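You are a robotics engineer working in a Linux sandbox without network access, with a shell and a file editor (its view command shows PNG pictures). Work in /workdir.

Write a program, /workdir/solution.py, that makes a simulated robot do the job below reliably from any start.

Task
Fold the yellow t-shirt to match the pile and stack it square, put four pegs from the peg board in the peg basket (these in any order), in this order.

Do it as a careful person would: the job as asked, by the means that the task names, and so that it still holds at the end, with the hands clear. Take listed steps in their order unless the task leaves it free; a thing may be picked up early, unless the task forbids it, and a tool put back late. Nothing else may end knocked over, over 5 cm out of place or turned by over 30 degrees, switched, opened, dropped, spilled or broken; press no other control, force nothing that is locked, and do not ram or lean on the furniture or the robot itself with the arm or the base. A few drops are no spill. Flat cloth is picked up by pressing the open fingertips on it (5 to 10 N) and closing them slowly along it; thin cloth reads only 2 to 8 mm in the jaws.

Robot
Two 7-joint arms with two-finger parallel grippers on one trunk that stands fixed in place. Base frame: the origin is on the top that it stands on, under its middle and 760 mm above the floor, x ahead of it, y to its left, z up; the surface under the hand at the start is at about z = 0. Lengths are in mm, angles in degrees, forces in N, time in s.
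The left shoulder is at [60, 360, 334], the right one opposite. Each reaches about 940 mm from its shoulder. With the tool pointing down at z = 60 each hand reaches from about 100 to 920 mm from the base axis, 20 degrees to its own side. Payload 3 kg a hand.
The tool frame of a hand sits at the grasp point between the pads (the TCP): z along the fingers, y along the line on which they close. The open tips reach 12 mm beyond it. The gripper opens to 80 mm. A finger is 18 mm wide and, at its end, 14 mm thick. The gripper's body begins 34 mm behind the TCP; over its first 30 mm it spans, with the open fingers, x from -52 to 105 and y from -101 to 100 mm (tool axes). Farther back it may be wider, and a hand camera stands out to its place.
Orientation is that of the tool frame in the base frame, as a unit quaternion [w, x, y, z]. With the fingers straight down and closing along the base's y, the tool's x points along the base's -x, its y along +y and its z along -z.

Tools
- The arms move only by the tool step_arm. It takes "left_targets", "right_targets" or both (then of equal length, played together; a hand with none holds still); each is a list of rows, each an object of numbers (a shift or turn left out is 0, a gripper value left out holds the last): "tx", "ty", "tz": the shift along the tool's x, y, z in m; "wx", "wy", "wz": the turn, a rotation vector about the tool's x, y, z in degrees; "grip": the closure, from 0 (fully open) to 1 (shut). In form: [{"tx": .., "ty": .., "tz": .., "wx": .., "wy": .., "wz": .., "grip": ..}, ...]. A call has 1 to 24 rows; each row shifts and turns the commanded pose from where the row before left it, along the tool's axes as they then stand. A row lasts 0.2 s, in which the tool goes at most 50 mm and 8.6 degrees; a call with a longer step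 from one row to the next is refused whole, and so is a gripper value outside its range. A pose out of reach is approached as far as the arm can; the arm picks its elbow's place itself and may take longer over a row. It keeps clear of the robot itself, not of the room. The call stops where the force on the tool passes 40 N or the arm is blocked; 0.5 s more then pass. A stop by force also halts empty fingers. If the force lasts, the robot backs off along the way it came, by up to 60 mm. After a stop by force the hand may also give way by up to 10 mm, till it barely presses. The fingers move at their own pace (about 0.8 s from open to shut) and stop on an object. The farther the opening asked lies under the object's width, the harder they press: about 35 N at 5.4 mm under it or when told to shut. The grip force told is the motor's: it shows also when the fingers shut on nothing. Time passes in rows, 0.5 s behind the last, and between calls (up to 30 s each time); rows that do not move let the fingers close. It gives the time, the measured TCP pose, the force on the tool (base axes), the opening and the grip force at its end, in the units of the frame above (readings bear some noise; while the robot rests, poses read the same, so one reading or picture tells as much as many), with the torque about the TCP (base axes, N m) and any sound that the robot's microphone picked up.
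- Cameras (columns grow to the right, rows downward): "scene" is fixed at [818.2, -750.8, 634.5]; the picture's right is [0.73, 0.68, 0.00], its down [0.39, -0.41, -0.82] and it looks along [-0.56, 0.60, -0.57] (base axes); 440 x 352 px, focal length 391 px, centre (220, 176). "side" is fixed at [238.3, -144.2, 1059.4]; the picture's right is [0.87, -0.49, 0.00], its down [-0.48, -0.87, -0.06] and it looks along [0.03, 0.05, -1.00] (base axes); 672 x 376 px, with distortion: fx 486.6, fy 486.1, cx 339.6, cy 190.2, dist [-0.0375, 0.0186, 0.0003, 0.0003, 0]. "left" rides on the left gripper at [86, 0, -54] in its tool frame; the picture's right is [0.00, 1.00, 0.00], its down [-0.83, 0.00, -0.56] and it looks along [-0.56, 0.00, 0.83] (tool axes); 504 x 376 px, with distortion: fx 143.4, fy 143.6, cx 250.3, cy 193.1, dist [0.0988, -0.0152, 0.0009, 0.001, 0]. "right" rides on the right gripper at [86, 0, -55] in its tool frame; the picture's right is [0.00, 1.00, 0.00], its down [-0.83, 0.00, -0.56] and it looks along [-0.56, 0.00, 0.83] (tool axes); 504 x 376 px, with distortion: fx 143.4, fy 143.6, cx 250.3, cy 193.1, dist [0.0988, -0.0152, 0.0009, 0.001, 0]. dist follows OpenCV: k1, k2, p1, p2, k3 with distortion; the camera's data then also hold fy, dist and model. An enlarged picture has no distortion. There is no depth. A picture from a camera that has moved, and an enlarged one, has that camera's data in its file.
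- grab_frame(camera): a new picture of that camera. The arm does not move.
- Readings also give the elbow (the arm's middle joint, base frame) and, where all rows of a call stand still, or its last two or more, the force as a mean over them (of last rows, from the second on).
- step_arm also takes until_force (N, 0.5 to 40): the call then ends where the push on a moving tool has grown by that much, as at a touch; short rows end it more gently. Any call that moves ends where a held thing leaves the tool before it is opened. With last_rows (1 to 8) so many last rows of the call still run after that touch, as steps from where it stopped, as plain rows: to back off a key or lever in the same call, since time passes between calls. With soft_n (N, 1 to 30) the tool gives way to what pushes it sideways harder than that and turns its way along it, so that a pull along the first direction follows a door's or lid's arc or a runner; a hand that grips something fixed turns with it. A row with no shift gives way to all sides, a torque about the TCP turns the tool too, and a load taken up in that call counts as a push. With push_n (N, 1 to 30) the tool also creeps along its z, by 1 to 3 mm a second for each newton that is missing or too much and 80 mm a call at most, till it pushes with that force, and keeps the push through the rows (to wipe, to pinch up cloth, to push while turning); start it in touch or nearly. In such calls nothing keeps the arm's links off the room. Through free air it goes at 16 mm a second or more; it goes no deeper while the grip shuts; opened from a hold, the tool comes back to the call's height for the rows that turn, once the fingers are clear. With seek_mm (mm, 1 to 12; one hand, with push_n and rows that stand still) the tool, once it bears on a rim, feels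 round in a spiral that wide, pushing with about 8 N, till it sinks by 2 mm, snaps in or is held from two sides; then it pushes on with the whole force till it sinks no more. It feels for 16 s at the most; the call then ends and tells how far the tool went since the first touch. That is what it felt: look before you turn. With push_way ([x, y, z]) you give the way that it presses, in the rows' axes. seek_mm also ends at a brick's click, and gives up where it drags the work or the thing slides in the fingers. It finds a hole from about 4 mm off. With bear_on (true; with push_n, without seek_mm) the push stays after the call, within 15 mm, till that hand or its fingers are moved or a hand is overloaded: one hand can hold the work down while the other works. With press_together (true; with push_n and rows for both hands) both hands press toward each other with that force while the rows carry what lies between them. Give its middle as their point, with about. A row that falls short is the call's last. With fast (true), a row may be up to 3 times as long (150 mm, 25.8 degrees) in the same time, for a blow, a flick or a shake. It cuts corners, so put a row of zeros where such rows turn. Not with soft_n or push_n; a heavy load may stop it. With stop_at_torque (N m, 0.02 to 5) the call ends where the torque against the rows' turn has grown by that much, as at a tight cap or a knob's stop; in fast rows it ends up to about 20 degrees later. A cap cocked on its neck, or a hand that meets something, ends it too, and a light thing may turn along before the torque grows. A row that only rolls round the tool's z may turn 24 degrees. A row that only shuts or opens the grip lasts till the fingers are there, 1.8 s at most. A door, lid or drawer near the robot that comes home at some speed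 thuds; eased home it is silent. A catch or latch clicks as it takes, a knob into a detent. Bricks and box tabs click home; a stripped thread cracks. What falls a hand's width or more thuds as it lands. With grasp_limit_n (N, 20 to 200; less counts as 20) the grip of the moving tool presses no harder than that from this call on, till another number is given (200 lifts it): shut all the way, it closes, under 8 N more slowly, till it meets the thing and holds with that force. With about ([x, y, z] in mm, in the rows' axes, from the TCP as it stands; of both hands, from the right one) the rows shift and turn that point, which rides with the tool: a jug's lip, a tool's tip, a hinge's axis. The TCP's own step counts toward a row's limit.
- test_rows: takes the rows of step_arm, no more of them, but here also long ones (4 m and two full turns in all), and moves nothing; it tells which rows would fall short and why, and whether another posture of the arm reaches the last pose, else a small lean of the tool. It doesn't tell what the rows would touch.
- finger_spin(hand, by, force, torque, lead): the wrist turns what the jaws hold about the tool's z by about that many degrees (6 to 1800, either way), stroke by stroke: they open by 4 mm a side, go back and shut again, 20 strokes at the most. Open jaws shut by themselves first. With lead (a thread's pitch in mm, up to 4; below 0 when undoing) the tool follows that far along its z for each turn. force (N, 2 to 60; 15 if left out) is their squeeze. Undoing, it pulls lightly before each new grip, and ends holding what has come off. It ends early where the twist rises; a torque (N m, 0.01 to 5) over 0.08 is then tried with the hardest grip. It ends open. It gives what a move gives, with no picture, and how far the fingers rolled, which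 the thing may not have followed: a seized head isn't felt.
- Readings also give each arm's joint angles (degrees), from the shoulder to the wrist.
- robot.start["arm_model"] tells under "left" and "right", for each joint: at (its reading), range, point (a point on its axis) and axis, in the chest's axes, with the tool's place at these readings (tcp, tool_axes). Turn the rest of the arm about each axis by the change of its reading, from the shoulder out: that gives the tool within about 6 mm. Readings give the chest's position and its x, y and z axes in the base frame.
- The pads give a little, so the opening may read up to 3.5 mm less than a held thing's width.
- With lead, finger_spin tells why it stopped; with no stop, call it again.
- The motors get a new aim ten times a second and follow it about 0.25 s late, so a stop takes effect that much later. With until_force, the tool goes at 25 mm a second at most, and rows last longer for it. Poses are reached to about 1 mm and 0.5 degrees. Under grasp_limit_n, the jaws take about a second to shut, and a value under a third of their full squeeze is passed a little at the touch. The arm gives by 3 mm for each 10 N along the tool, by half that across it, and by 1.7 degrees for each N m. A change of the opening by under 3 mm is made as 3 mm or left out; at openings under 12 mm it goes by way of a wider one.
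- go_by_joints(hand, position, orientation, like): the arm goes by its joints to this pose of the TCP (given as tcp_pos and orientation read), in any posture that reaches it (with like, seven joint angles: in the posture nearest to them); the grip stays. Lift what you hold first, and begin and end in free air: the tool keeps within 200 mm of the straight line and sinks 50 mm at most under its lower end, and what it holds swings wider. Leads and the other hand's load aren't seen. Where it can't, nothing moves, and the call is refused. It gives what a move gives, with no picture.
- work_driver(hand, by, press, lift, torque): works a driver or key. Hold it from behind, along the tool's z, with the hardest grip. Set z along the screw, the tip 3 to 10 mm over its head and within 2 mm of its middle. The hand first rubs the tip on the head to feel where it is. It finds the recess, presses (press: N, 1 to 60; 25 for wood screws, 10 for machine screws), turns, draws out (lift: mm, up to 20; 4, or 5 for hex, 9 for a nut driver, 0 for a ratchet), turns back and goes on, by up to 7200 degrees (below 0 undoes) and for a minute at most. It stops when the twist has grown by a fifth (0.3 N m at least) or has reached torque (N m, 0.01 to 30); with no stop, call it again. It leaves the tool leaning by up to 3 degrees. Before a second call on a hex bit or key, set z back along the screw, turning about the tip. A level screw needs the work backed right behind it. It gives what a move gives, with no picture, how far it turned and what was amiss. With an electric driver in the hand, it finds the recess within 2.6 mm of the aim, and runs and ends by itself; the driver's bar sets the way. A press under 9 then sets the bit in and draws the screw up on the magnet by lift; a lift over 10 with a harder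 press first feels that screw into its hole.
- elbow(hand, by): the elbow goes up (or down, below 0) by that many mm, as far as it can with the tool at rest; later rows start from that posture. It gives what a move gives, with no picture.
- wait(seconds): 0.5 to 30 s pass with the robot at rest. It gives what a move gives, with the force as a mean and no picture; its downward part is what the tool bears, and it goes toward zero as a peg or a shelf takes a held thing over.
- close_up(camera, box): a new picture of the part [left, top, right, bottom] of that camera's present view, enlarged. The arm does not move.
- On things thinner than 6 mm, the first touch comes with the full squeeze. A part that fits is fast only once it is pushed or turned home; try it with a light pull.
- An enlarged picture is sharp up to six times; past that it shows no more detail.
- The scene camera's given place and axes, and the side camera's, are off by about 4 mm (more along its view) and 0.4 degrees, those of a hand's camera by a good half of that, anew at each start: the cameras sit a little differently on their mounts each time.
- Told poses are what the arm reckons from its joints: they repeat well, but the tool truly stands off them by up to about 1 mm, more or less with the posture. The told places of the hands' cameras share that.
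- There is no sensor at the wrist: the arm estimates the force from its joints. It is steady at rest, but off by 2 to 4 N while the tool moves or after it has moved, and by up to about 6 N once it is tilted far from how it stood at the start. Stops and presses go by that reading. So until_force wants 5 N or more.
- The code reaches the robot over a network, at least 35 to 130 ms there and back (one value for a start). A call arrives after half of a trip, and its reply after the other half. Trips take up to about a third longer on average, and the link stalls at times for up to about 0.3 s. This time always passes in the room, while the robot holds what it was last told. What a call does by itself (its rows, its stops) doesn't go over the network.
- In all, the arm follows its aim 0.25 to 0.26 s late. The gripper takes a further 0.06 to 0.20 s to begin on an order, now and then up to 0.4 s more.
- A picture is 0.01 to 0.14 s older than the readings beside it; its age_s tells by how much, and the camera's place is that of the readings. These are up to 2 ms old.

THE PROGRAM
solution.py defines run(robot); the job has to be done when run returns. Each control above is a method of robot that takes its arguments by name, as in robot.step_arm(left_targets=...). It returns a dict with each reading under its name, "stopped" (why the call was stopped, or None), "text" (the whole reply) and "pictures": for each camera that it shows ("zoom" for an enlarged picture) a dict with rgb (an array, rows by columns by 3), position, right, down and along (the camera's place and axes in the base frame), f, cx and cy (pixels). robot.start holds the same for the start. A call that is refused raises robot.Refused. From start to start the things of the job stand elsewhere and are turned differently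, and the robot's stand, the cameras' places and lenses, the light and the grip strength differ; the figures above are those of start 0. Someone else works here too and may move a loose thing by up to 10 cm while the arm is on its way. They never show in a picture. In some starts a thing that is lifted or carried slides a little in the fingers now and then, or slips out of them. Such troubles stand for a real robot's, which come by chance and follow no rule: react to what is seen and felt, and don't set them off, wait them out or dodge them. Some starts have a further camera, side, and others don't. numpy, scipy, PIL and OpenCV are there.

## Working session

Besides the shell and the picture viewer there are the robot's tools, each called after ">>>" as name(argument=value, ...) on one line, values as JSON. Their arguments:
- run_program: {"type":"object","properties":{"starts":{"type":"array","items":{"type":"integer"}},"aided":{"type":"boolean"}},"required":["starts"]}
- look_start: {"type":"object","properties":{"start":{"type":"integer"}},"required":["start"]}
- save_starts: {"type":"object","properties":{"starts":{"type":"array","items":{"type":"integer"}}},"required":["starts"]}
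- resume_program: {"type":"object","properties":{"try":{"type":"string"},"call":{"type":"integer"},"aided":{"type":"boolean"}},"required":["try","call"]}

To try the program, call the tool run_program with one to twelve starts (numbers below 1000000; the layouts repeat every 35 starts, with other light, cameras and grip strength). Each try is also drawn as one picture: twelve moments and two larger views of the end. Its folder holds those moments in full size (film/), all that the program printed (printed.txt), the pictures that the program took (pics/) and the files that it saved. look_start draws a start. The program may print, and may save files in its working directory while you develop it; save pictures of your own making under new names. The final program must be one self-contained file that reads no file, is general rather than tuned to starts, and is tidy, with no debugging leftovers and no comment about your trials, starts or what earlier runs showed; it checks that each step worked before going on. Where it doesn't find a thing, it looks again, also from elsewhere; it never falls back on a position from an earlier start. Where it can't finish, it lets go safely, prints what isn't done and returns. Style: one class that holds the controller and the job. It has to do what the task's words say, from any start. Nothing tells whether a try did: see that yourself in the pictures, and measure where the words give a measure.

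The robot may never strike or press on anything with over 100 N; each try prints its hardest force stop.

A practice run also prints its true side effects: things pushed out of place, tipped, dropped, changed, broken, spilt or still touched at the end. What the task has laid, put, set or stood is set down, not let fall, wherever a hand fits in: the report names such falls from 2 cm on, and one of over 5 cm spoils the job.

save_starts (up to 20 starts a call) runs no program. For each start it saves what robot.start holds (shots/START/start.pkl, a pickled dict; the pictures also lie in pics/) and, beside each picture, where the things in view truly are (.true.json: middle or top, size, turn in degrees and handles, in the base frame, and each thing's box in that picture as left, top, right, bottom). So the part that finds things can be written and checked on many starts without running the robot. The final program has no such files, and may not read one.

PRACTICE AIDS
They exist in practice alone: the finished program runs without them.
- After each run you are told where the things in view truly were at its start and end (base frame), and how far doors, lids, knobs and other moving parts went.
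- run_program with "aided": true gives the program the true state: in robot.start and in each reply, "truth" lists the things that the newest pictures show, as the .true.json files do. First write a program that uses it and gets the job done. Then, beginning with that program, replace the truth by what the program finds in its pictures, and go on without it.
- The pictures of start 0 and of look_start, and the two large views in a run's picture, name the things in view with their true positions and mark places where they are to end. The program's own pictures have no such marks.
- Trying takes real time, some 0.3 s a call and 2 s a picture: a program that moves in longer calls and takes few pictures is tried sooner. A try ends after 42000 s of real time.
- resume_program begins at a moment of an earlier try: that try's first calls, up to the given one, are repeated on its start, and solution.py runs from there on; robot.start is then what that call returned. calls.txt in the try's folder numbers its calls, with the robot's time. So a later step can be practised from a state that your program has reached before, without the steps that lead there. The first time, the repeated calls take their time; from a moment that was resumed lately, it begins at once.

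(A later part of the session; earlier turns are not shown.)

```bash
cd /workdir; cat src/a_geo.py src/b_move.py
```

```text
"""Folds the yellow t-shirt and stacks it on its pile, then puts the four pegs in their basket.

The shirt is shaken out and laid face down with its collar away from the robot. Its sides are folded in and its hem
is folded up. The packet is lifted by that fold and laid on the pile, which turns it over, so the collar is on top.
Everything is found in pictures of the hand cameras, redrawn as plans of the table. Units are mm and degrees.
"""
import contextlib
import itertools

import cv2
import numpy as np
from numpy.linalg import norm
from scipy import ndimage as ndi
from scipy.spatial.transform import Rotation

HANDS = ('left', 'right')
SIDE = {'left': 1.0, 'right': -1.0}
OTHER = {'left': 'right', 'right': 'left'}
SHOULDER = {'left': np.array([60.0, 360.0]), 'right': np.array([60.0, -360.0])}
SHOULDER_HEIGHT = 334
WRIST_SPAN = (233, 690)
BODY = np.array([(x, y, -34) for x in (-40, 0, 40) for y in (-100, -50, 0, 50, 100)]
                + [(x, y, -38) for x in (75, 105) for y in (-25, 25)], float)

CELL = 2.0
ORIGIN = np.array([-40.0, -600.0])
GRID = np.dstack(np.meshgrid(ORIGIN[0] + CELL * np.arange(400), ORIGIN[1] + CELL * np.arange(600)))
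X, Y = GRID[..., 0], GRID[..., 1]

SHIRT = np.array([(0, 155), (130, 155), (237, 181), (275, 210), (310, 236), (350, 185)], float)
FOLD = 92
PACKET = 226
PILE_TOP = 52
PILE_SIZE = np.array([224.0, 184.0])
BASKET_HALF = np.array([75.0, 65.0])
RIM = 50


def unit(v):
    return np.asarray(v, float) / max(norm(v), 1e-9)


def heading(deg):
    return np.array([np.cos(np.radians(deg)), np.sin(np.radians(deg))])


def axes(deg):
    return np.array([heading(deg), heading(deg + 90)])


def angle(v):
    return float(np.degrees(np.arctan2(v[1], v[0])))


def wrap(deg, near=0.0, period=360):
    return near + (deg - near + period / 2) % period - period / 2


def at(xy, z):
    return np.array([xy[0], xy[1], z], float)


def box(middle, half_x, half_y):
    return [at(np.add(middle, (x, y)), 0) for x in (-half_x, half_x) for y in (-half_y, half_y)]


def attitude(yaw, lean):
    """Tool axes for fingers that point down, turned by yaw and leaning toward the level vector lean."""
    turn = Rotation.from_rotvec([lean[1], -lean[0], 0], degrees=True) * Rotation.from_euler('z', yaw, degrees=True)
    return turn.as_matrix() @ np.diag([-1.0, 1.0, -1.0])


def strain(hand, pos, lean):
    """By how much a pose puts the wrist too near to its shoulder or too far from it."""
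    fingers = attitude(0, lean)[:, 2]
    flange = np.asarray(pos, float) - at(SHOULDER[hand], SHOULDER_HEIGHT) - 207 * fingers
    level = at(flange, 0)
    span = norm(flange - 88 * unit(level - fingers * (level @ fingers)))
    return max(WRIST_SPAN[0] - span, span - WRIST_SPAN[1], 0)


def off_stand(hand, pos, yaw, lean):
    """How far a gripper's body at a pose stays from the axis of that hand's arm stand."""
    return norm((pos + BODY @ attitude(yaw, lean).T)[:, :2] - SHOULDER[hand], axis=1).min()


def reachable(hand, pos, lean=(0, 0), way=None):
    """The lean nearest to the given one, changed along way, with which the arm reaches pos."""
    way = unit(pos[:2] - SHOULDER[hand]) if way is None else way
    leans = [np.asarray(lean, float) + k * way for k in sorted(range(-40, 41), key=abs)]
    easy = next((tried for tried in leans if strain(hand, pos, tried) == 0), None)
    return min(leans, key=lambda tried: strain(hand, pos, tried)) if easy is None else easy


def project(pic, points):
    d = np.asarray(points, float) - pic['position']
    depth = d @ pic['along']
    depth = np.where(depth > 1.0, depth, np.nan)
    x, y = d @ pic['right'] / depth, d @ pic['down'] / depth
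    if pic.get('dist') is not None:
        k1, k2, _, _, k3 = pic['dist']
        r = np.minimum(x * x + y * y, 4.5)
        x, y = np.array([x, y]) * (1 + r * (k1 + r * (k2 + r * k3)))
    return np.stack([pic['cx'] + pic['f'] * x, pic['cy'] + pic.get('fy', pic['f']) * y], -1)


def flatten(pic, z, grid=GRID):
    """A picture redrawn as a plan of the level z, and which of the plan's cells it shows."""
    uv = project(pic, np.dstack([grid, np.full(grid.shape[:2], float(z))]))
    u, v = np.moveaxis(np.nan_to_num(uv, nan=-9.0).astype(np.float32) - 0.5, 2, 0)
    height, width = pic['rgb'].shape[:2]
    seen = (u >= 0) & (u <= width - 1) & (v >= 0) & (v <= height - 1)
    return cv2.remap(pic['rgb'], u.copy(), v.copy(), cv2.INTER_LINEAR).astype(np.float32), seen


def tones(image, seen):
    """The warm cells (wood and the shirt), the blue ones, and of the warm ones the yellow and the red."""
    bright = image.max(2)
    table = np.median(image[seen & (bright <= np.percentile(bright[seen], 25))], 0) + 8
    balanced, level = image / (table / table.mean()) ** 0.7, table.mean() - 8
    r, g, b = np.moveaxis(cv2.GaussianBlur(balanced, (0, 0), 0.6), 2, 0)
    warm = seen & (r - b > 0.36 * r) & (r - b > 0.3 * level + 8)
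    blue = seen & (b - r > 0.22 * b) & (b > 1.3 * level + 10)
    tint = np.log(cv2.GaussianBlur(balanced, (0, 0), 1.0) + 4) @ (-1.4, 2.4, -1)
    return warm & (r - b > 0.45 * level + 8), blue, warm & (tint > 0.28), warm & (tint < -0.4)


def disc(mm):
    n = 2 * int(round(mm / CELL)) + 1
    return cv2.getStructuringElement(cv2.MORPH_ELLIPSE, (n, n))


def grow(mask, *steps):
    for mm in steps:
        mask = (cv2.dilate if mm > 0 else cv2.erode)(mask.astype(np.uint8), disc(abs(mm))) > 0
    return mask


def area(mask):
    return float(mask.sum()) * CELL ** 2


def parts(mask, least):
    """The connected parts of a mask that have at least that area, the largest first."""
    labels, n = ndi.label(mask)
    sizes = np.bincount(labels.ravel(), minlength=n + 1)[1:] * CELL ** 2
    return [ndi.binary_fill_holes(labels == i + 1) for i in np.argsort(-sizes) if sizes[i] >= least]


def sample(plan, points):
    cells = (np.asarray(points, float) - ORIGIN) / CELL
    values = ndi.map_coordinates(plan.astype(np.float32), cells.reshape(-1, 2).T[::-1], order=1)
    return values.reshape(cells.shape[:-1])


def window(mask, origin, direction, lengths, widths):
    """A mask sampled in a turned frame: one row for each length along the direction, one column for each width."""
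    return sample(mask, origin + np.dstack(np.meshgrid(lengths, widths, indexing='ij')) @ axes(direction)) > 0.5


def side_edge(mask, origin, direction, side, lengths):
    """How far a shape reaches to the left (1) or right (-1) of a line, at each length along it."""
    widths = np.arange(0, 180, CELL)
    return (window(mask, origin, direction, lengths, side * widths) * widths).max(1)


def outline(mask):
    rings = cv2.findContours(mask.astype(np.uint8), cv2.RETR_EXTERNAL, cv2.CHAIN_APPROX_NONE)[0]
    return max(rings, key=len)[:, 0] * CELL + ORIGIN


def inward(mask, tip, depth):
    points = GRID[mask]
    return tip + depth * unit(points[norm(points - tip, axis=1) < 42].mean(0) - tip)


def corners(mask, bluntest=0.43, radius=30):
    """Convex corners of a shape, each with the share of a disc round it that the shape fills."""
    ring, kernel = outline(mask), disc(radius).astype(np.float32)
    filled = sample(cv2.filter2D(mask.astype(np.float32), -1, kernel / kernel.sum()), ring)
    found = []
    for i in np.argsort(filled):
        if filled[i] < bluntest and filled[i] <= filled[norm(ring - ring[i], axis=1) < radius].min():
            if all(norm(ring[i] - tip) > radius for tip, _ in found):
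                found.append((ring[i], filled[i]))
    return found


def rectangle(mask, near, span):
    """Middle, direction and size of the rectangle that a shape's sides follow."""
    points, ring, fits = GRID[mask], outline(mask), []
    for direction in near + np.arange(-span, span + 0.1, 0.5):
        low, high = np.percentile(points @ axes(direction).T, [5, 95], axis=0)
        middle, half = (low + high) / 2, (high - low) / 1.8
        miss = np.minimum(abs((abs(ring @ axes(direction).T - middle) - half).max(1)), 10).mean()
        fits.append((miss, middle @ axes(direction), direction, 2 * half))
    return min(fits, key=lambda fit: fit[0])[1:]


def find_cloth(yellow, red):
    """The largest yellow thing, with its red print, or None."""
    found = parts(grow(yellow | grow(red, -2, 8, -6), 4, -4, -4, 6), 8000)
    return next((part for part in found if area(part & yellow) > 0.5 * area(part)), None)


def suits_both_hands(between):
    """Whether the two hands can take spots that lie so far from each other."""
    distance = norm(between, axis=-1)
    return (distance > np.where(abs(between[..., 1]) > 115, 160, 198)) & (distance < 480)


def way_in(mask, p, q):
    """The direction in which a shape lies, square to the line between two points of its outline."""
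    way = angle(p - q) + 90
    return way + 180 * ((GRID[mask].mean(0) - p) @ heading(way) < 0)


def straight_ends(mask):
    """Pairs of corners that could end the hem: how unlike it they are, the corners, the way into the shirt."""
    for (p, sharp_p), (q, sharp_q) in itertools.combinations(corners(mask, 0.46), 2):
        half, middle, way = norm(p - q) / 2, (p + q) / 2, way_in(mask, p, q)
        if not 108 < half < 168:
            continue
        inside = window(mask, middle, way, np.arange(14, 130, 8), np.linspace(14 - half, half - 14, 20)).mean()
        before = window(mask, middle, way, np.arange(-60, -22, 6), np.linspace(-half, half, 20)).mean()
        beside = max(window(mask, middle, way, np.arange(0, 130, 8), side * np.arange(175, 215, 5)).mean()
                     for side in (-1, 1))
        unlike = 1 - inside + before + beside + max(sharp_p + sharp_q - 0.6, 0) + abs(2 * half - 295) / 500
        yield unlike, p, q, way


def pattern(mask, hem, way):
    """A spread shirt's hem middle, axis and size, and how badly its far end fits a collar between shoulders."""
    lengths, widths = np.arange(-40, 480, CELL), np.arange(-260, 261, CELL)
    trunk = np.arange(30, 201, CELL)
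    for _ in range(2):
        rows = window(mask, hem, way, trunk, widths)
        low, high = widths[rows.argmax(1)], widths[::-1][rows[:, ::-1].argmax(1)]
        slope, shift = np.polyfit(trunk, (low + high) / 2, 1)
        hem, way = hem + shift * heading(way + 90), way + np.degrees(np.arctan(slope))
    shape = window(mask, hem, way, lengths, widths)
    near, far = lengths[shape.argmax(0)], lengths[::-1][shape[::-1].argmax(0)] * shape.any(0)
    fits = []
    for shift, tilt in itertools.product(range(-50, 51, 2), np.arange(-0.15, 0.16, 0.05)):
        span = abs(widths - shift) < 100
        u = widths[span] - shift
        rest = far[span] - tilt * u - np.interp(abs(u), [0, 25, 46, 60, 100], [0, 1, 9, -3, -17])
        fits.append((np.minimum(abs(rest - np.median(rest)), 15).mean() + 3 * abs(tilt), np.median(rest), shift))
    misfit, length, shift = min(fits)
    hem, neck = hem + np.median(near[abs(widths) < 110]) * heading(way), hem + (length, shift) @ axes(way)
    return dict(hem=hem, way=angle(neck - hem), length=norm(neck - hem), width=np.median(high - low), skew=shift,
                misfit=misfit)


def patch(middle, radius, step):
    ticks = np.arange(-radius, radius + step / 2, step)
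    return np.dstack(np.meshgrid(middle[0] + ticks, middle[1] + ticks))


def find_basket(pic, near, radius, directions, edge):
    """Middle and long direction of the basket's rim, or None."""
    grid, eye = patch(near, radius + 100, CELL), pic['position']
    image, seen = flatten(pic, RIM, grid)
    on_table = eye[0] + (grid[..., 0] - eye[0]) * eye[2] / (eye[2] - RIM) < edge - 7
    woven = np.where(seen & on_table, tones(image, seen)[0] * 2.0 - 1, 0).astype(np.float32)
    fits = []
    for direction in directions:
        out = norm(np.maximum(abs(patch((0, 0), 110, CELL) @ axes(direction).T) - (BASKET_HALF - 20), 0), axis=2) - 20
        zones = (0.5, out < 0), (1, abs(out + 4) < 4), (-1, abs(out - 4) < 4)
        kernel = sum(weight * zone / zone.sum() for weight, zone in zones).astype(np.float32)
        score = cv2.filter2D(woven, -1, kernel, borderType=cv2.BORDER_CONSTANT)
        score[norm(grid - near, axis=2) > radius] = 0
        cell = np.unravel_index(score.argmax(), score.shape)
        fits.append((score[cell], grid[cell], direction))
    score, middle, direction = max(fits, key=lambda fit: fit[0])
    return (middle, direction) if score > 1.2 else None


def finger_room(spot, yaw, gap, pegs):
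    """How far the open fingers at a spot stay from the pegs."""
    tips = spot + [(x, side * (gap / 2 + y)) for x in (-9, 0, 9) for y in (0, 7, 14) for side in (-1, 1)] @ axes(yaw)
    return min(((abs((tips - middle) @ axes(way).T) - (44, 8)).max(1).min() for _, middle, way in pegs), default=99)


def find_pegs(pic, grid, free, directions):
    """Pale, slotted bars of a peg's size on the free cells of a plan: (score, middle, direction), the clearest first."""
    step = grid[0, 1, 0] - grid[0, 0, 0]
    image, seen = flatten(pic, 24, grid)
    if not (seen & free).any():
        return []
    warm, _, yellow, _ = tones(image, seen)
    free = free & seen & ~grow(yellow, -8, 12)
    red, green, blue = np.moveaxis(np.log(image + 4), 2, 0)
    table = seen & (red <= np.percentile(red[seen], 20))
    chroma = green - blue - min(np.median((green - blue)[table]), 0.1)
    wood = free & (warm | (chroma > 0.2) & (red > np.median(red[table]) + 0.5))
    if wood.sum() * step ** 2 < 400:
        return []
    tint = np.clip(chroma / np.median(chroma[wood]) * 5 - 1.2, 0, 1) * free
    ground = np.median(blue[wood] if wood.sum() * step ** 2 > 7000 else blue[seen & free])
    pale = cv2.morphologyEx(np.clip(blue - ground, 0, 0.55) * tint, cv2.MORPH_CLOSE, disc(4 * CELL / step))
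    lit = np.clip(red - np.median(red[wood]) + 0.6, 0, 0.7) * tint

    def mean(plan, length, width):
        inside = np.minimum(frame - (length[0], width[0]), (length[1], width[1]) - frame)
        kernel = np.clip(inside / step + 0.5, 0, 1).prod(2).astype(np.float32)
        return cv2.filter2D(plan.astype(np.float32), -1, kernel / kernel.sum(), borderType=cv2.BORDER_CONSTANT)

    def slot(end):
        lengths = [np.sort(end * np.array(part)) for part in ((-4, 14), (14, 32), (-22, -8))]
        *dark, body = (mean(lit, length, (-1.5, 1.5)) for length in lengths)
        prongs = [mean(lit, length, side) - middle for length, middle in zip(lengths, dark) for side in ((-7, -3), (3, 7))]
        return np.clip(np.min([body - dark[0], *prongs], 0), 0, None)

    scores = []
    for direction in directions:
        frame = patch((0, 0), 60, step) @ axes(direction).T
        steps = [mean(pale, third, (-7, 7)) - np.maximum(mean(pale, third, (-18, -11)), mean(pale, third, (11, 18)))
                 for third in ((-42, -14), (-14, 14), (14, 42))]
        steps += [mean(pale, end, (-7, 7)) - mean(pale, past, (-7, 7))
                  for end, past in (((30, 42), (47, 56)), ((-42, -30), (-56, -47)))]
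        scores.append(0.6 * np.mean(steps, 0) + 0.4 * np.min(steps, 0) + np.maximum(slot(1), slot(-1)))
    best, turn, found = np.max(scores, 0), np.argmax(scores, 0), []
    while best.max() > 0.2:
        cell = np.unravel_index(best.argmax(), best.shape)
        found.append((best[cell], grid[cell], directions[turn[cell]]))
        best[(abs((grid - grid[cell]) @ axes(found[-1][2]).T) < (60, 20)).all(2)] = 0
    return found
class Job:
    """The controller of the two arms, and the job that they do. A step that fails raises RuntimeError."""

    def __init__(self, robot):
        self.robot = robot
        self.pose, self.yaw, self.lean = {}, {}, {}
        self.shut = dict.fromkeys(HANDS, False)
        self.read(robot.start)
        self.edge = self.things = self.room = self.lane = self.red = self.leaf = self.shading = self.basket = None
        self.mid = self.toe = 0.0
        self.ends, self.last, self.newer, self.ease = None, [], 0, 0
        self.shunned, self.missed = [], []

    # Moving the arms

    def read(self, reply):
        self.reading = reply
        for hand in HANDS:
            frame = Rotation.from_quat(np.roll(reply[hand + '_orientation'], -1)).as_matrix()
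            self.pose[hand] = np.array(reply[hand + '_tcp_pos'], float), frame
            self.lean[hand] = unit(frame[:2, 2]) * np.degrees(np.arccos(np.clip(-frame[2, 2], -1, 1)))
            closing = frame[:, 1] @ attitude(0, self.lean[hand])
            self.yaw[hand] = wrap(angle([closing[1], closing[0]]), -SIDE[hand] * 90)

    def tcp(self, hand):
        return self.pose[hand][0]

    def opening(self, hand):
        return self.reading[hand + '_gripper_width']

    def holds(self, hand):
        return self.shut[hand] and 0.5 < self.opening(hand) < 24 and self.reading[hand + '_grip_force'] > 2

    def play(self, tracks, **options):
        """Runs rows of (position, tool axes, opening) for each hand. Tells whether a wanted touch ended them."""
        for first in range(0, max(map(len, tracks.values())), 24):
            call, goals = dict(options), {}
            for hand, track in tracks.items():
                pos, frame = self.pose[hand]
                rows = call[hand + '_targets'] = []
                for next_pos, next_frame, gap in track[first:first + 24]:
                    shift = (next_pos - pos) @ frame / 1000
                    turn = Rotation.from_matrix(frame.T @ next_frame).as_rotvec(degrees=True)
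                    if norm(shift) > 0.049 or norm(turn) > 8.4:
                        call['fast'] = True
                    rows.append(dict(zip(('tx', 'ty', 'tz', 'wx', 'wy', 'wz'), np.r_[shift, turn].round(7).tolist())))
                    if gap is not None:
                        rows[-1]['grip'], self.shut[hand] = 1 - gap / 80, gap < 2
                    pos, frame = next_pos, next_frame
                goals[hand] = pos
            try:
                self.read(self.robot.step_arm(**call))
            except self.robot.Refused as refusal:
                raise RuntimeError(refusal) from None
            self.note('step', {k: v for k, v in call.items() if 'targets' not in k}, len(rows), goals)
            stopped = self.reading['stopped']
            if stopped and 'until_force' in options and 'the force on the tool' in stopped:
                return True
            if stopped:
                raise RuntimeError(stopped)
            if 'push_n' not in options and any(norm(self.tcp(hand) - goals[hand]) > 15 for hand in tracks):
                raise RuntimeError('an arm fell short of its goal')
        return False

    def go(self, *legs, **options):
        """Runs straight legs, each {hand: dict(pos, yaw, lean, gap), 'speed': mm/s, 'rows': the fewest rows}."""
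        tracks = {hand: [] for hand in HANDS if any(hand in leg for leg in legs)}
        now = {hand: np.r_[self.tcp(hand), self.yaw[hand], self.lean[hand]] for hand in tracks}
        for leg in legs:
            goals, rows = dict(now), leg.get('rows', 1)
            for hand in tracks:
                goal = leg.get(hand, {})
                if 'pos' in goal:
                    lean = reachable(hand, goal['pos'], goal.get('lean', (0, 0)))
                    goals[hand] = np.r_[goal['pos'], goal.get('yaw', now[hand][3]), lean]
                step = goals[hand] - now[hand]
                rows = max(rows, int(np.ceil(max(norm(step[:3]) / (0.2 * leg.get('speed', 450)), norm(step[3:]) / 17))))
            for hand, track in tracks.items():
                for row in np.linspace(now[hand], goals[hand], rows + 1)[1:]:
                    lean = reachable(hand, row[:3], row[4:]) if (goals[hand] != now[hand]).any() else row[4:]
                    track.append((row[:3], attitude(row[3], lean), leg.get(hand, {}).get('gap')))
            now = goals
        return self.play(tracks, **options)

    def shifted(self, hands, by, speed):
        return dict({hand: dict(pos=self.tcp(hand) + by, lean=self.lean[hand]) for hand in hands}, speed=speed)

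    def set_jaws(self, hands, gap):
        self.go({hand: dict(gap=gap) for hand in hands})

    def feel(self, leg):
        """Lowers the hands along a slow leg until a touch is felt twice at one height, or to the leg's end."""
        hands, last = [hand for hand in HANDS if hand in leg], np.inf
        for _ in range(5):
            if not self.go(leg, until_force=5):
                return
            height = self.tcp(hands[0])[2]
            if last - height < 2.5:
                break
            last = height
            self.go(self.shifted(hands, (0, 0, 3), 50))
        self.go(self.shifted(hands, (0, 0, 1), 50))

    def repose(self, hand, pos, yaw, lean=(0, 0), gap=None):
        """Goes to a pose by the joints, ending with the elbow upright."""
        bearing = angle(pos[:2] - SHOULDER[hand])
        like = np.array([-SIDE[hand] * bearing, 15, 0, 125, 0, 50, SIDE[hand] * (yaw - bearing)])
        turn = np.roll(Rotation.from_matrix(attitude(yaw, reachable(hand, pos, lean))).as_quat(), 1)
        try:
            self.read(self.robot.go_by_joints(hand=hand, position=np.asarray(pos, float).tolist(),
                                              orientation=turn.tolist(), like=like.tolist()))
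            self.note('step', 'joints', hand, {hand: pos})
        except self.robot.Refused:
            self.note('refused', hand, pos)
            return
        if gap is not None and abs(self.opening(hand) - gap) > 3:
            self.set_jaws([hand], gap)

    def travel(self, *legs, twist=75):
        """Moves empty hands through free air, and mends the posture of an arm that has twisted on the way."""
        goals = {hand: legs[-1][hand] for hand in HANDS if hand in legs[-1]}
        try:
            self.go(*legs)
        except RuntimeError:
            if self.reading['stopped']:
                raise
        for _ in range(2):
            for hand, goal in goals.items():
                joints = self.reading[hand + '_joint angles']
                if norm(self.tcp(hand) - goal['pos']) > 15 or abs(joints[2]) > twist or abs(joints[4]) > 75:
                    self.repose(hand, **goal)
            if all(norm(self.tcp(hand) - goal['pos']) <= 15 for hand, goal in goals.items()):
                return
        raise RuntimeError('a hand cannot get to its place')

    @staticmethod
    def above(hand, spot, z=140):
        """A place over a spot, moved away from the hand's shoulder where the arm would be cramped."""
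        least = SHOULDER[hand][0] + np.sqrt(max(335 ** 2 - (spot[1] - SHOULDER[hand][1]) ** 2, 0))
        return np.array([np.clip(least, spot[0], spot[0] + 80), spot[1], z])

    @staticmethod
    def parked(hand):
        return dict(pos=np.array([400, SIDE[hand] * 400, 340]), yaw=-SIDE[hand] * 80, gap=40)

    def clear(self, **goals):
        """Lifts the hands off the work and takes them to their goals; a hand without a goal is parked."""
        goals = {hand: goals.get(hand, self.parked(hand)) for hand in HANDS}
        if all(norm(self.tcp(hand) - goal['pos']) < 10 for hand, goal in goals.items()):
            return
        low, legs = [hand for hand in HANDS if self.tcp(hand)[2] < 135], []
        if low:
            legs = [self.shifted(low, (0, 0, 35), 200), {h: dict(pos=self.above(h, self.tcp(h), 180)) for h in low}]
        if self.tcp('left')[1] - self.tcp('right')[1] < 140 or self.tcp('right')[1] > 0:
            apart = {h: np.clip(self.tcp(h) * (1, SIDE[h], 1), (290, 170, 280), (500, 900, 900)) for h in HANDS}
            legs.append({hand: dict(pos=pos * (1, SIDE[hand], 1)) for hand, pos in apart.items()})
        self.travel(*legs, goals)

    # Looking

    def photo(self, hand, points):
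        """An enlarged picture of the part of a hand camera's view that holds the points, without the fingers."""
        pos, frame = self.pose[hand]
        camera = dict(self.robot.start['pictures'][hand], position=pos + frame @ (86, 0, -54.5), right=frame[:, 1],
                      down=frame @ (-0.827, 0, -0.562), along=frame @ (-0.562, 0, 0.827))
        pixels = project(camera, points)
        low = np.clip(np.nanmin(pixels, 0), 2, (440, 160))
        high = np.clip(np.nanmax(pixels, 0), low + 40, (502, 230))
        reply = self.robot.close_up(camera=hand, box=np.r_[low, high].astype(int).tolist())
        self.saw(reply)
        return reply['pictures']['zoom']

    def overhead(self, middle, z, half_x, half_y):
        """A picture taken straight above a place by the left hand, with the right hand out of the way."""
        self.clear(left=dict(pos=at(np.subtract(middle, (20, 10)), z), yaw=-90, lean=(0, 15), gap=40))
        return self.photo('left', box(middle, half_x, half_y))

    def map_things(self, things):
        """Notes what stands on the table besides the shirt, the room round it, and the free lane in the middle."""
        self.things = np.any([*parts(things & (X > 150) & (X < self.edge - 12), 400), np.zeros_like(things)], 0)
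        self.room = CELL * (ndi.distance_transform_edt(~self.things) - ndi.distance_transform_edt(self.things))
        sides = Y[self.things & (X > 350)]
        self.lane = sides[sides < self.mid].max(initial=-300), sides[sides > self.mid].min(initial=300)
        self.mid = np.clip(np.mean(self.lane), -100, 100)

    def survey(self):
        """Finds the table's far edge and the things round the crumpled shirt."""
        for middle in (360, 0), (420, -60), (400, 80):
            image, seen = flatten(self.overhead(middle, 560, 300, 480), 5)
            warm, blue, yellow, red = tones(image, seen)
            heap = find_cloth(yellow, red)
            if heap is not None:
                rest = grow(warm | blue, 2, -2) & ~grow(heap, 22)
                rim = rest & (abs(Y) < 100) & (X > 480)
                if area(rim) > 800:
                    self.edge = np.median(X[rim])
                    self.map_things(rest)
                    self.note('edge', self.edge, 'lane', *self.lane)
                    self.keep('survey', image=image, mask=self.things)
                    return
        raise RuntimeError('the shirt and the edge of the table are not found')

    def look(self, z=6):
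        """The shirt's outline on the table. Also notes its print, its shading, and where the other things stand now."""
        for middle, width in ((360, self.mid), 320), ((360, self.mid), 520), ((400, 220), 420), ((400, -160), 420):
            pic = self.overhead(middle, 560, 300, width)
            image, seen = flatten(pic, z)
            warm, blue, yellow, red = tones(image, seen)
            cloth = find_cloth(yellow & (X < self.edge + 30), red)
            if cloth is not None and (width > 400 or seen[grow(cloth, 6)].all()):
                self.map_things(np.where(seen & ~grow(cloth, 12), grow(warm | blue, -2, 2), self.things))
                self.red = grow(cloth, -4) & red
                self.leaf = grow(cloth, -6) & grow(self.red, 30) & (image[..., 1] > image[..., 0])
                self.shading = ndi.gaussian_gradient_magnitude(np.log(image[..., 1] + 4), 1.5)
                self.show(pic, image, cloth)
                return cloth
        raise RuntimeError('the shirt is not found')

    def find_pile(self):
        """Middle and direction of the folded shirts."""
        near = np.array([390.0, 320.0])
        for shift in (0, 0), (0, 0), (60, -90), (40, 90):
            pic = self.overhead(near + shift, 480, 230, 230)
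            image, seen = flatten(pic, PILE_TOP - 4)
            piles = parts(grow(tones(image, seen)[1] & (X < self.edge), 2, -6, 4), 15000)
            if piles:
                pile = min(piles, key=lambda part: norm(GRID[part].mean(0) - near))
                near, way, size = rectangle(pile, 0, 44)
                self.note('pile', near, way, size, self.thing('folded blue'))
                self.keep('pile', pic, image, pile)
                if seen[grow(pile, 6)].all() and abs(size - PILE_SIZE + 18).max() < 25:
                    return near - 3 * heading(way), way
        raise RuntimeError('the pile is not found')
```

```bash
cd /workdir; sed -n 1,270p src/c_cloth.py
```

```text
    # Handling cloth

    def crowding(self, pos, yaw, lean):
        """How deep the gripper's body would dip into a thing as high as the basket, beside the shirt."""
        body = pos + BODY @ attitude(yaw, lean).T
        return np.max((RIM + 6 - body[:, 2]) * (sample(self.room, body[:, :2]) < 15), initial=0)

    def pinch(self, spots, gap, z=22, twist=75):
        """Pinches up the cloth at {hand: (spot, yaw)}."""
        leans, low = {}, max(z - 20, 16)
        for hand, (spot, yaw) in spots.items():
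            tilts = [reachable(hand, at(spot, z), tilt * heading(yaw), heading(yaw)) for tilt in (0, -8, 8, -14, 14)]
            leans[hand] = min(tilts, key=lambda lean: self.crowding(at(spot, low), yaw, lean) + 0.2 * norm(lean))
        if len(spots) == 2 and norm(spots['left'][0] - spots['right'][0]) < 155:
            shared = sum(reachable(hand, at(spot, z + 26), way=heading(yaw)) for hand, (spot, yaw) in spots.items())
            leans = dict.fromkeys(spots, shared)
        tight = any(sample(self.room, spot) < 50 or self.crowding(at(spot, low), yaw, leans[hand]) > 0
                    for hand, (spot, yaw) in spots.items())

        def down_to(height, speed):
            return dict({h: dict(pos=at(spots[h][0], height), lean=leans[h]) for h in spots}, speed=speed)

        def over(aside):
            return {hand: dict(pos=self.above(hand, spot + (0, aside.get(hand, 0))), yaw=yaw, lean=leans[hand], gap=gap)
                    for hand, (spot, yaw) in spots.items()}

        legs = [over({})]
        if len(spots) == 2:
            left, right = (spots[hand][0][1] for hand in HANDS)
            lacking, share = 260 - (left - right), np.clip(0.5 - (left + right) / 400, 0, 1)
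            if lacking > 0:
                legs = [over(dict(left=share * lacking, right=(share - 1) * lacking)), dict(over({}), speed=220)]
        self.travel(*legs, twist=twist)
        if tight:
            self.go(down_to(max(z + 26, 72), 250))
            self.feel(down_to(z, 25))
            if max(self.tcp(hand)[2] for hand in spots) > z + 22:
                raise RuntimeError('something is in the way of a hand')
        else:
            self.go(down_to(z + 26, 250), down_to(z, 80))
        empty = list(spots)
        for wider in 0, 8, 14:
            if wider:
                self.note('MISSED', empty)
                self.set_jaws(empty, gap + wider)
                self.go(self.shifted(empty, (0, 0, 5), 50))
            with contextlib.suppress(RuntimeError):
                self.play({hand: [(*self.pose[hand], g) for g in 4 * [gap + wider] + [0]] for hand in empty}, push_n=7)
                weak = [hand for hand in empty if self.holds(hand) and self.reading[hand + '_grip_force'] < 7.5]
                if weak:
                    self.note('WEAK', weak)
                    self.go(*({hand: dict(gap=g) for hand in weak} for g in (1.6, 0)))
            empty = [hand for hand in spots if not self.holds(hand)]
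            if not empty:
                return
        raise RuntimeError('the cloth is not caught')

    def check_hold(self, hands=HANDS):
        if not all(map(self.holds, hands)):
            raise RuntimeError('the cloth has slipped')

    def line(self, middle, direction, length, z, lean=(0, 0), **more):
        """A leg that puts the hands at the ends of a level line, the left hand at the end that it points to."""
        return dict({hand: dict(pos=at(middle + SIDE[hand] * length / 2 * heading(direction), z), lean=lean,
                                yaw=direction - 90 - SIDE[hand] * (90 - self.toe)) for hand in HANDS}, **more)

    def span(self):
        """Middle, direction and length of the line between the hands."""
        left, right = self.tcp('left')[:2], self.tcp('right')[:2]
        return (left + right) / 2, wrap(angle(left - right), 90), norm(left - right)

    def hoist(self, left, right, gap, goal, turn_to):
        """Pinches the shirt at two spots and lifts it until it hangs free, with the hands' middle over goal."""
        direction = wrap(angle(left - right), 90)
        self.toe = 52 if norm(left - right) > 250 and max(left[0], right[0]) < 235 else 0
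        self.shunned += [left, right]
        self.pinch(dict(left=(left, direction - 180 + self.toe), right=(right, direction - self.toe)), gap)
        middle, direction, length = self.span()
        middle[0] = np.clip(240, middle[0], middle[0] + 60)
        lift = self.line(middle, direction, length, 75, speed=300)
        middle, direction = middle + (0, 0.25 * (self.mid - middle[1])), 0.7 * direction + 27
        self.go(lift, *(self.line(middle + (goal - middle) * t * t, direction + (turn_to - direction) * t, length,
                                  110 + 375 * t, speed=400) for t in np.linspace(0, 1, 4)))
        self.check_hold()
        self.shunned = []

    def stretch(self, most):
        """Draws the hands apart until the cloth between them is taut; gives a length that just keeps it so."""
        middle, direction, length = self.span()
        if length > most - 8:
            return min(length, most + 8)
        taut = self.go(self.line(middle, direction, most, self.tcp('left')[2], speed=25), until_force=5)
        self.check_hold()
        return self.span()[2] - (30 if taut else 0)

    def put_down(self, gap, step):
        self.ends, self.last = [self.tcp(hand)[:2] for hand in HANDS], [step] + self.last[:1]
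        self.set_jaws(HANDS, gap)

    def trail(self, hand):
        """Lays what one hand holds along the middle of the lane."""
        up = dict(pos=self.above(hand, self.tcp(hand), max(self.tcp(hand)[2], 470)))
        self.go({hand: up, 'speed': 300}, {OTHER[hand]: self.parked(OTHER[hand])},
                {hand: dict(pos=at((260, self.mid), 440), yaw=-SIDE[hand] * 90), 'speed': 300},
                {hand: dict(pos=at((self.edge - 90, self.mid), 60)), 'speed': 250})
        self.set_jaws([hand], 36)

    def recover(self):
        """After a failed step, puts down whatever cloth the hands still hold."""
        self.ends, self.last = None, []
        held = [hand for hand in HANDS if self.holds(hand) and self.tcp(hand)[2] > 110]
        with contextlib.suppress(RuntimeError):
            if len(held) == 1:
                self.trail(*held)
            elif held:
                middle, length = np.array([380, self.mid]), min(self.span()[2], 300)
                self.go(self.line(middle - (80, 0), 90, length, max(self.tcp('left')[2], 300), speed=300),
                        self.line(middle + (80, 0), 90, length, 70, speed=250))
        self.set_jaws(HANDS, 36)

    # Opening the shirt out

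    def usable(self, spots):
        """Which spots the hands can get at and have not just failed at."""
        spots = np.asarray(spots)
        fine = (sample(self.room, spots) > 42) & (spots[..., 0] > 140) & (spots[..., 0] < self.edge - 8)
        return np.all([fine, *(norm(spots - spot, axis=-1) > 35 for spot in self.shunned)], 0)

    def handhold(self, cloth, tip, depth):
        """A usable spot that far inside a tip of the cloth, or a little farther, or None."""
        spots = np.array([inward(cloth, tip, depth + more) for more in range(0, 50, 7)])
        fine = self.usable(spots) & (sample(cloth, spots) > 0.5)
        return spots[fine.argmax()] if fine.any() else None

    def extremities(self, cloth):
        """Two spots to spread the shirt by: what hung lowest and what was taken last, else the two farthest out."""
        tips = [(self.handhold(cloth, tip, 16), 150 * bluntness) for tip, bluntness in corners(cloth)]
        tips = [tip for tip in tips if tip[0] is not None]
        if self.ends and len(tips) > 1:
            across = heading(angle(self.ends[0] - self.ends[1]) + 90)
            lowest = max(tips, key=lambda tip: abs((tip[0] - self.ends[0]) @ across) - tip[1])[0]
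            for end in self.ends[self.newer], self.ends[1 - self.newer]:
                taken = min(tips, key=lambda tip: norm(tip[0] - end) + tip[1])[0]
                if suits_both_hands(taken - lowest):
                    return lowest, taken
        ring = np.array([inward(cloth, point, 17) for point in outline(cloth)[::3]])
        ring = ring[self.usable(ring)]
        reach = norm(ring - GRID[cloth].mean(0), axis=1)
        pairs = np.where(suits_both_hands(ring[:, None] - ring), 100 * reach[:, None] + reach, 0)
        return ring[list(np.unravel_index(pairs.argmax(), pairs.shape))] if pairs.any() else None

    def sleeves(self, cloth, hem):
        """A spot on each sleeve, or on its shoulder where it is tucked in; first the one that stands out more."""
        ring = outline(cloth)
        v, u = axes(hem['way']) @ (ring - np.mean(hem['corners'], 0)).T
        reaches = [np.where(v > 0.55 * v.max(), side * u + 0.3 * v, -np.inf) for side in (1, -1)]
        spots = [self.handhold(cloth, ring[reach.argmax()], 16) for reach in sorted(reaches, key=max, reverse=True)]
        return spots if all(spot is not None for spot in spots) and suits_both_hands(spots[0] - spots[1]) else None

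    def spread(self, first, second, step):
        """Holds the shirt up taut by two spots and lays it down away from the robot."""
        lengthwise = abs(first[1] - second[1]) < 0.3 * norm(first - second)
        swap = (first[0] > second[0]) == (first[1] + second[1] > 0) if lengthwise else first[1] < second[1]
        self.hoist(*((second, first) if swap else (first, second)), 36, (240, self.mid / 2), 90)
        length = min(self.stretch(480), 462)
        near, high = np.interp(length, (300, 490), (150, 200)), np.interp(length, (300, 490), (430, 340))
        far, low = self.edge - 45, np.interp(length, (300, 360), (35, 70))
        self.go(self.line((near, self.mid / 2), 90, length, high + 40, speed=250),
                self.line((near + 15, self.mid / 2), 90, length, high, speed=250),
                self.line((far - 50, self.mid), 90, length, low + 60, speed=280),
                self.line((far, self.mid), 90, min(length, max(np.ptp(self.lane) - 80, 300)), low, speed=200))
        self.put_down(36, step)
        self.newer = int(swap)

    def toss(self, cloth):
        """Takes the shirt by one spot and trails it along the lane, so that it falls in a new way."""
        depth = np.minimum(CELL * ndi.distance_transform_edt(cloth), 25) + np.minimum(self.room, 120) / 4
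        spot = GRID[cloth][(depth[cloth] + 50 * self.usable(GRID[cloth])).argmax()]
        hand = 'left' if spot[1] > -120 else 'right'
        self.shunned.append(spot)
        self.clear()
        self.pinch({hand: (spot, -SIDE[hand] * 90)}, 40, z=26)
        self.trail(hand)
        self.ends, self.last, self.shunned = None, [], []

    def turn(self, left, right):
        """Lays the hem down along the lane, so that the hands can take it the other way round."""
        direction = 0 if self.mid < 0 else 180
        middle, onward = np.array([390, self.mid]), heading(direction + 90)
        self.hoist(left, right, 30, middle - 60 * onward, direction)
        length = self.span()[2]
        self.go(*(self.line(middle + way * onward, direction, length, z, speed=speed)
                  for way, z, speed in ((-110, 330, 300), (40, 105, 250), (100, 28, 200))))
        self.put_down(30, 'turn')

    def lay_by_hem(self, left, right):
        """Draws the shirt in over the table's edge by its hem, to lie where its sleeves have most room."""
        def fit(place):
            shape = (near, place[0]) + np.r_[SHIRT, SHIRT * (1, -1)] @ axes(place[1])
            return np.minimum(sample(self.room, shape), 50).sum() - 0.3 * abs(place[0]) - abs(place[1])

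        near = max(self.edge - 412, 192)
        y, way = max(itertools.product(range(-45, 46, 5), range(-10, 11, 2)), key=fit)
        self.note('lay at', near, y, way)

        def line(ahead, z, speed):
            return self.line((near, y) + ahead * heading(way), way + 90, length, z, speed=speed)

        self.hoist(left, right, 30, (near, y) + 360 * heading(way), way + 90)
        length = self.stretch(292)
        legs = line(485, 470, 250), line(470, 390, 200), line(55, 80, 250), line(0, 26, 150)
        try:
            self.go(*legs)
        except RuntimeError:
            self.blame()
            self.check_hold()
            self.go(*legs[2:])
        self.put_down(30, 'lay')

    def find_hem(self, cloth):
        """The likeliest hem: its corners, the way into the shirt, and whether it hung opposite the hands. Or None."""
        found, held = [], self.last[:1] in (['turn'], ['lay'])
        for unlike, p, q, way in straight_ends(cloth):
            if unlike > 0.42:
                continue
            middle = (p + q) / 2
            long = not held and ((GRID[cloth] - middle) @ heading(way)).max() > 335
            shape = pattern(cloth, middle, way) if long else None
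            parallel = self.ends and abs(wrap(angle(p - q) - angle(self.ends[0] - self.ends[1]), 0, 180)) < 25
            from_hands = abs((middle - np.mean(self.ends, 0)) @ heading(way)) if parallel else np.nan
            self.note('pair', p, q, 'unlike %.2f' % unlike, from_hands, shape)
            hem = dict(corners=(p, q), way=way, hung=not held and from_hands > 130)
            if shape and shape['length'] > 345 and shape['width'] < 335 and shape['misfit'] < 7:
                found.append((unlike + shape['misfit'] / 25 - 0.35, hem))
            elif from_hands < 60 if held else hem['hung'] and not (shape and shape['width'] > 345):
                found.append((unlike, hem))
        if held and not found:
            ring = outline(cloth)
            p, q = (ring[norm(ring - end, axis=1).argmin()] for end in self.ends)
            found.append((0, dict(corners=(p, q), way=way_in(cloth, p, q), hung=False)))
        return min(found, key=lambda hem: hem[0])[1] if found else None

    def whole(self, cloth, hem):
        """Whether the shirt has its full width behind a hem, so that the corners are those of its side seams."""
        p, q = hem['corners']
        rows = window(cloth, (p + q) / 2, hem['way'], np.arange(20, 150, 4), np.arange(-200, 200, CELL))
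        widths = CELL * rows.sum(1)
        self.note('whole', norm(p - q), np.median(widths), widths.min())
        return min(norm(p - q) - 272, np.median(widths) - 305, widths.min() - 284) > -2 * self.ease

    def smooth(self, hem):
        """Whether the trunk of a shirt that was laid by its hem has no more than a ridge or two."""
        trunk = np.mean(hem['corners'], 0) + (patch((0, 0), 115, CELL) * (1.28, 1) + (182, 0)) @ axes(hem['way'])
        plain = sample(grow(self.red | self.leaf, 14), trunk) < 0.5
        self.note('smooth', 1000 * np.percentile(sample(self.shading, trunk)[plain], [50, 90, 99]))
        return np.percentile(sample(self.shading, trunk)[plain], 90) < 0.036 + 0.003 * self.ease

    def face_up(self, cloth, way):
        """Whether the front is up at the hem: the print shows, and not upside down on a part folded back."""
        if np.ptp(GRID[cloth] @ heading(way)) > 370:
            return area(self.red) > 800
        back = area(self.leaf) > 12 and (GRID[self.leaf].mean(0) - GRID[self.red].mean(0)) @ heading(way) < 0
        return area(self.red) > 1400 and not back

    def shake(self, cloth, hem, true):
        """Takes one step toward a flat shirt: by the hem if that is true, else by the sleeves or by what sticks out."""
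        left, right = (self.handhold(cloth, corner, 14) for corner in hem['corners']) if true else (None, None)
        if left is not None and right is not None:
            turned, way = self.last[0] == 'turn', hem['way']
            if turned:
```

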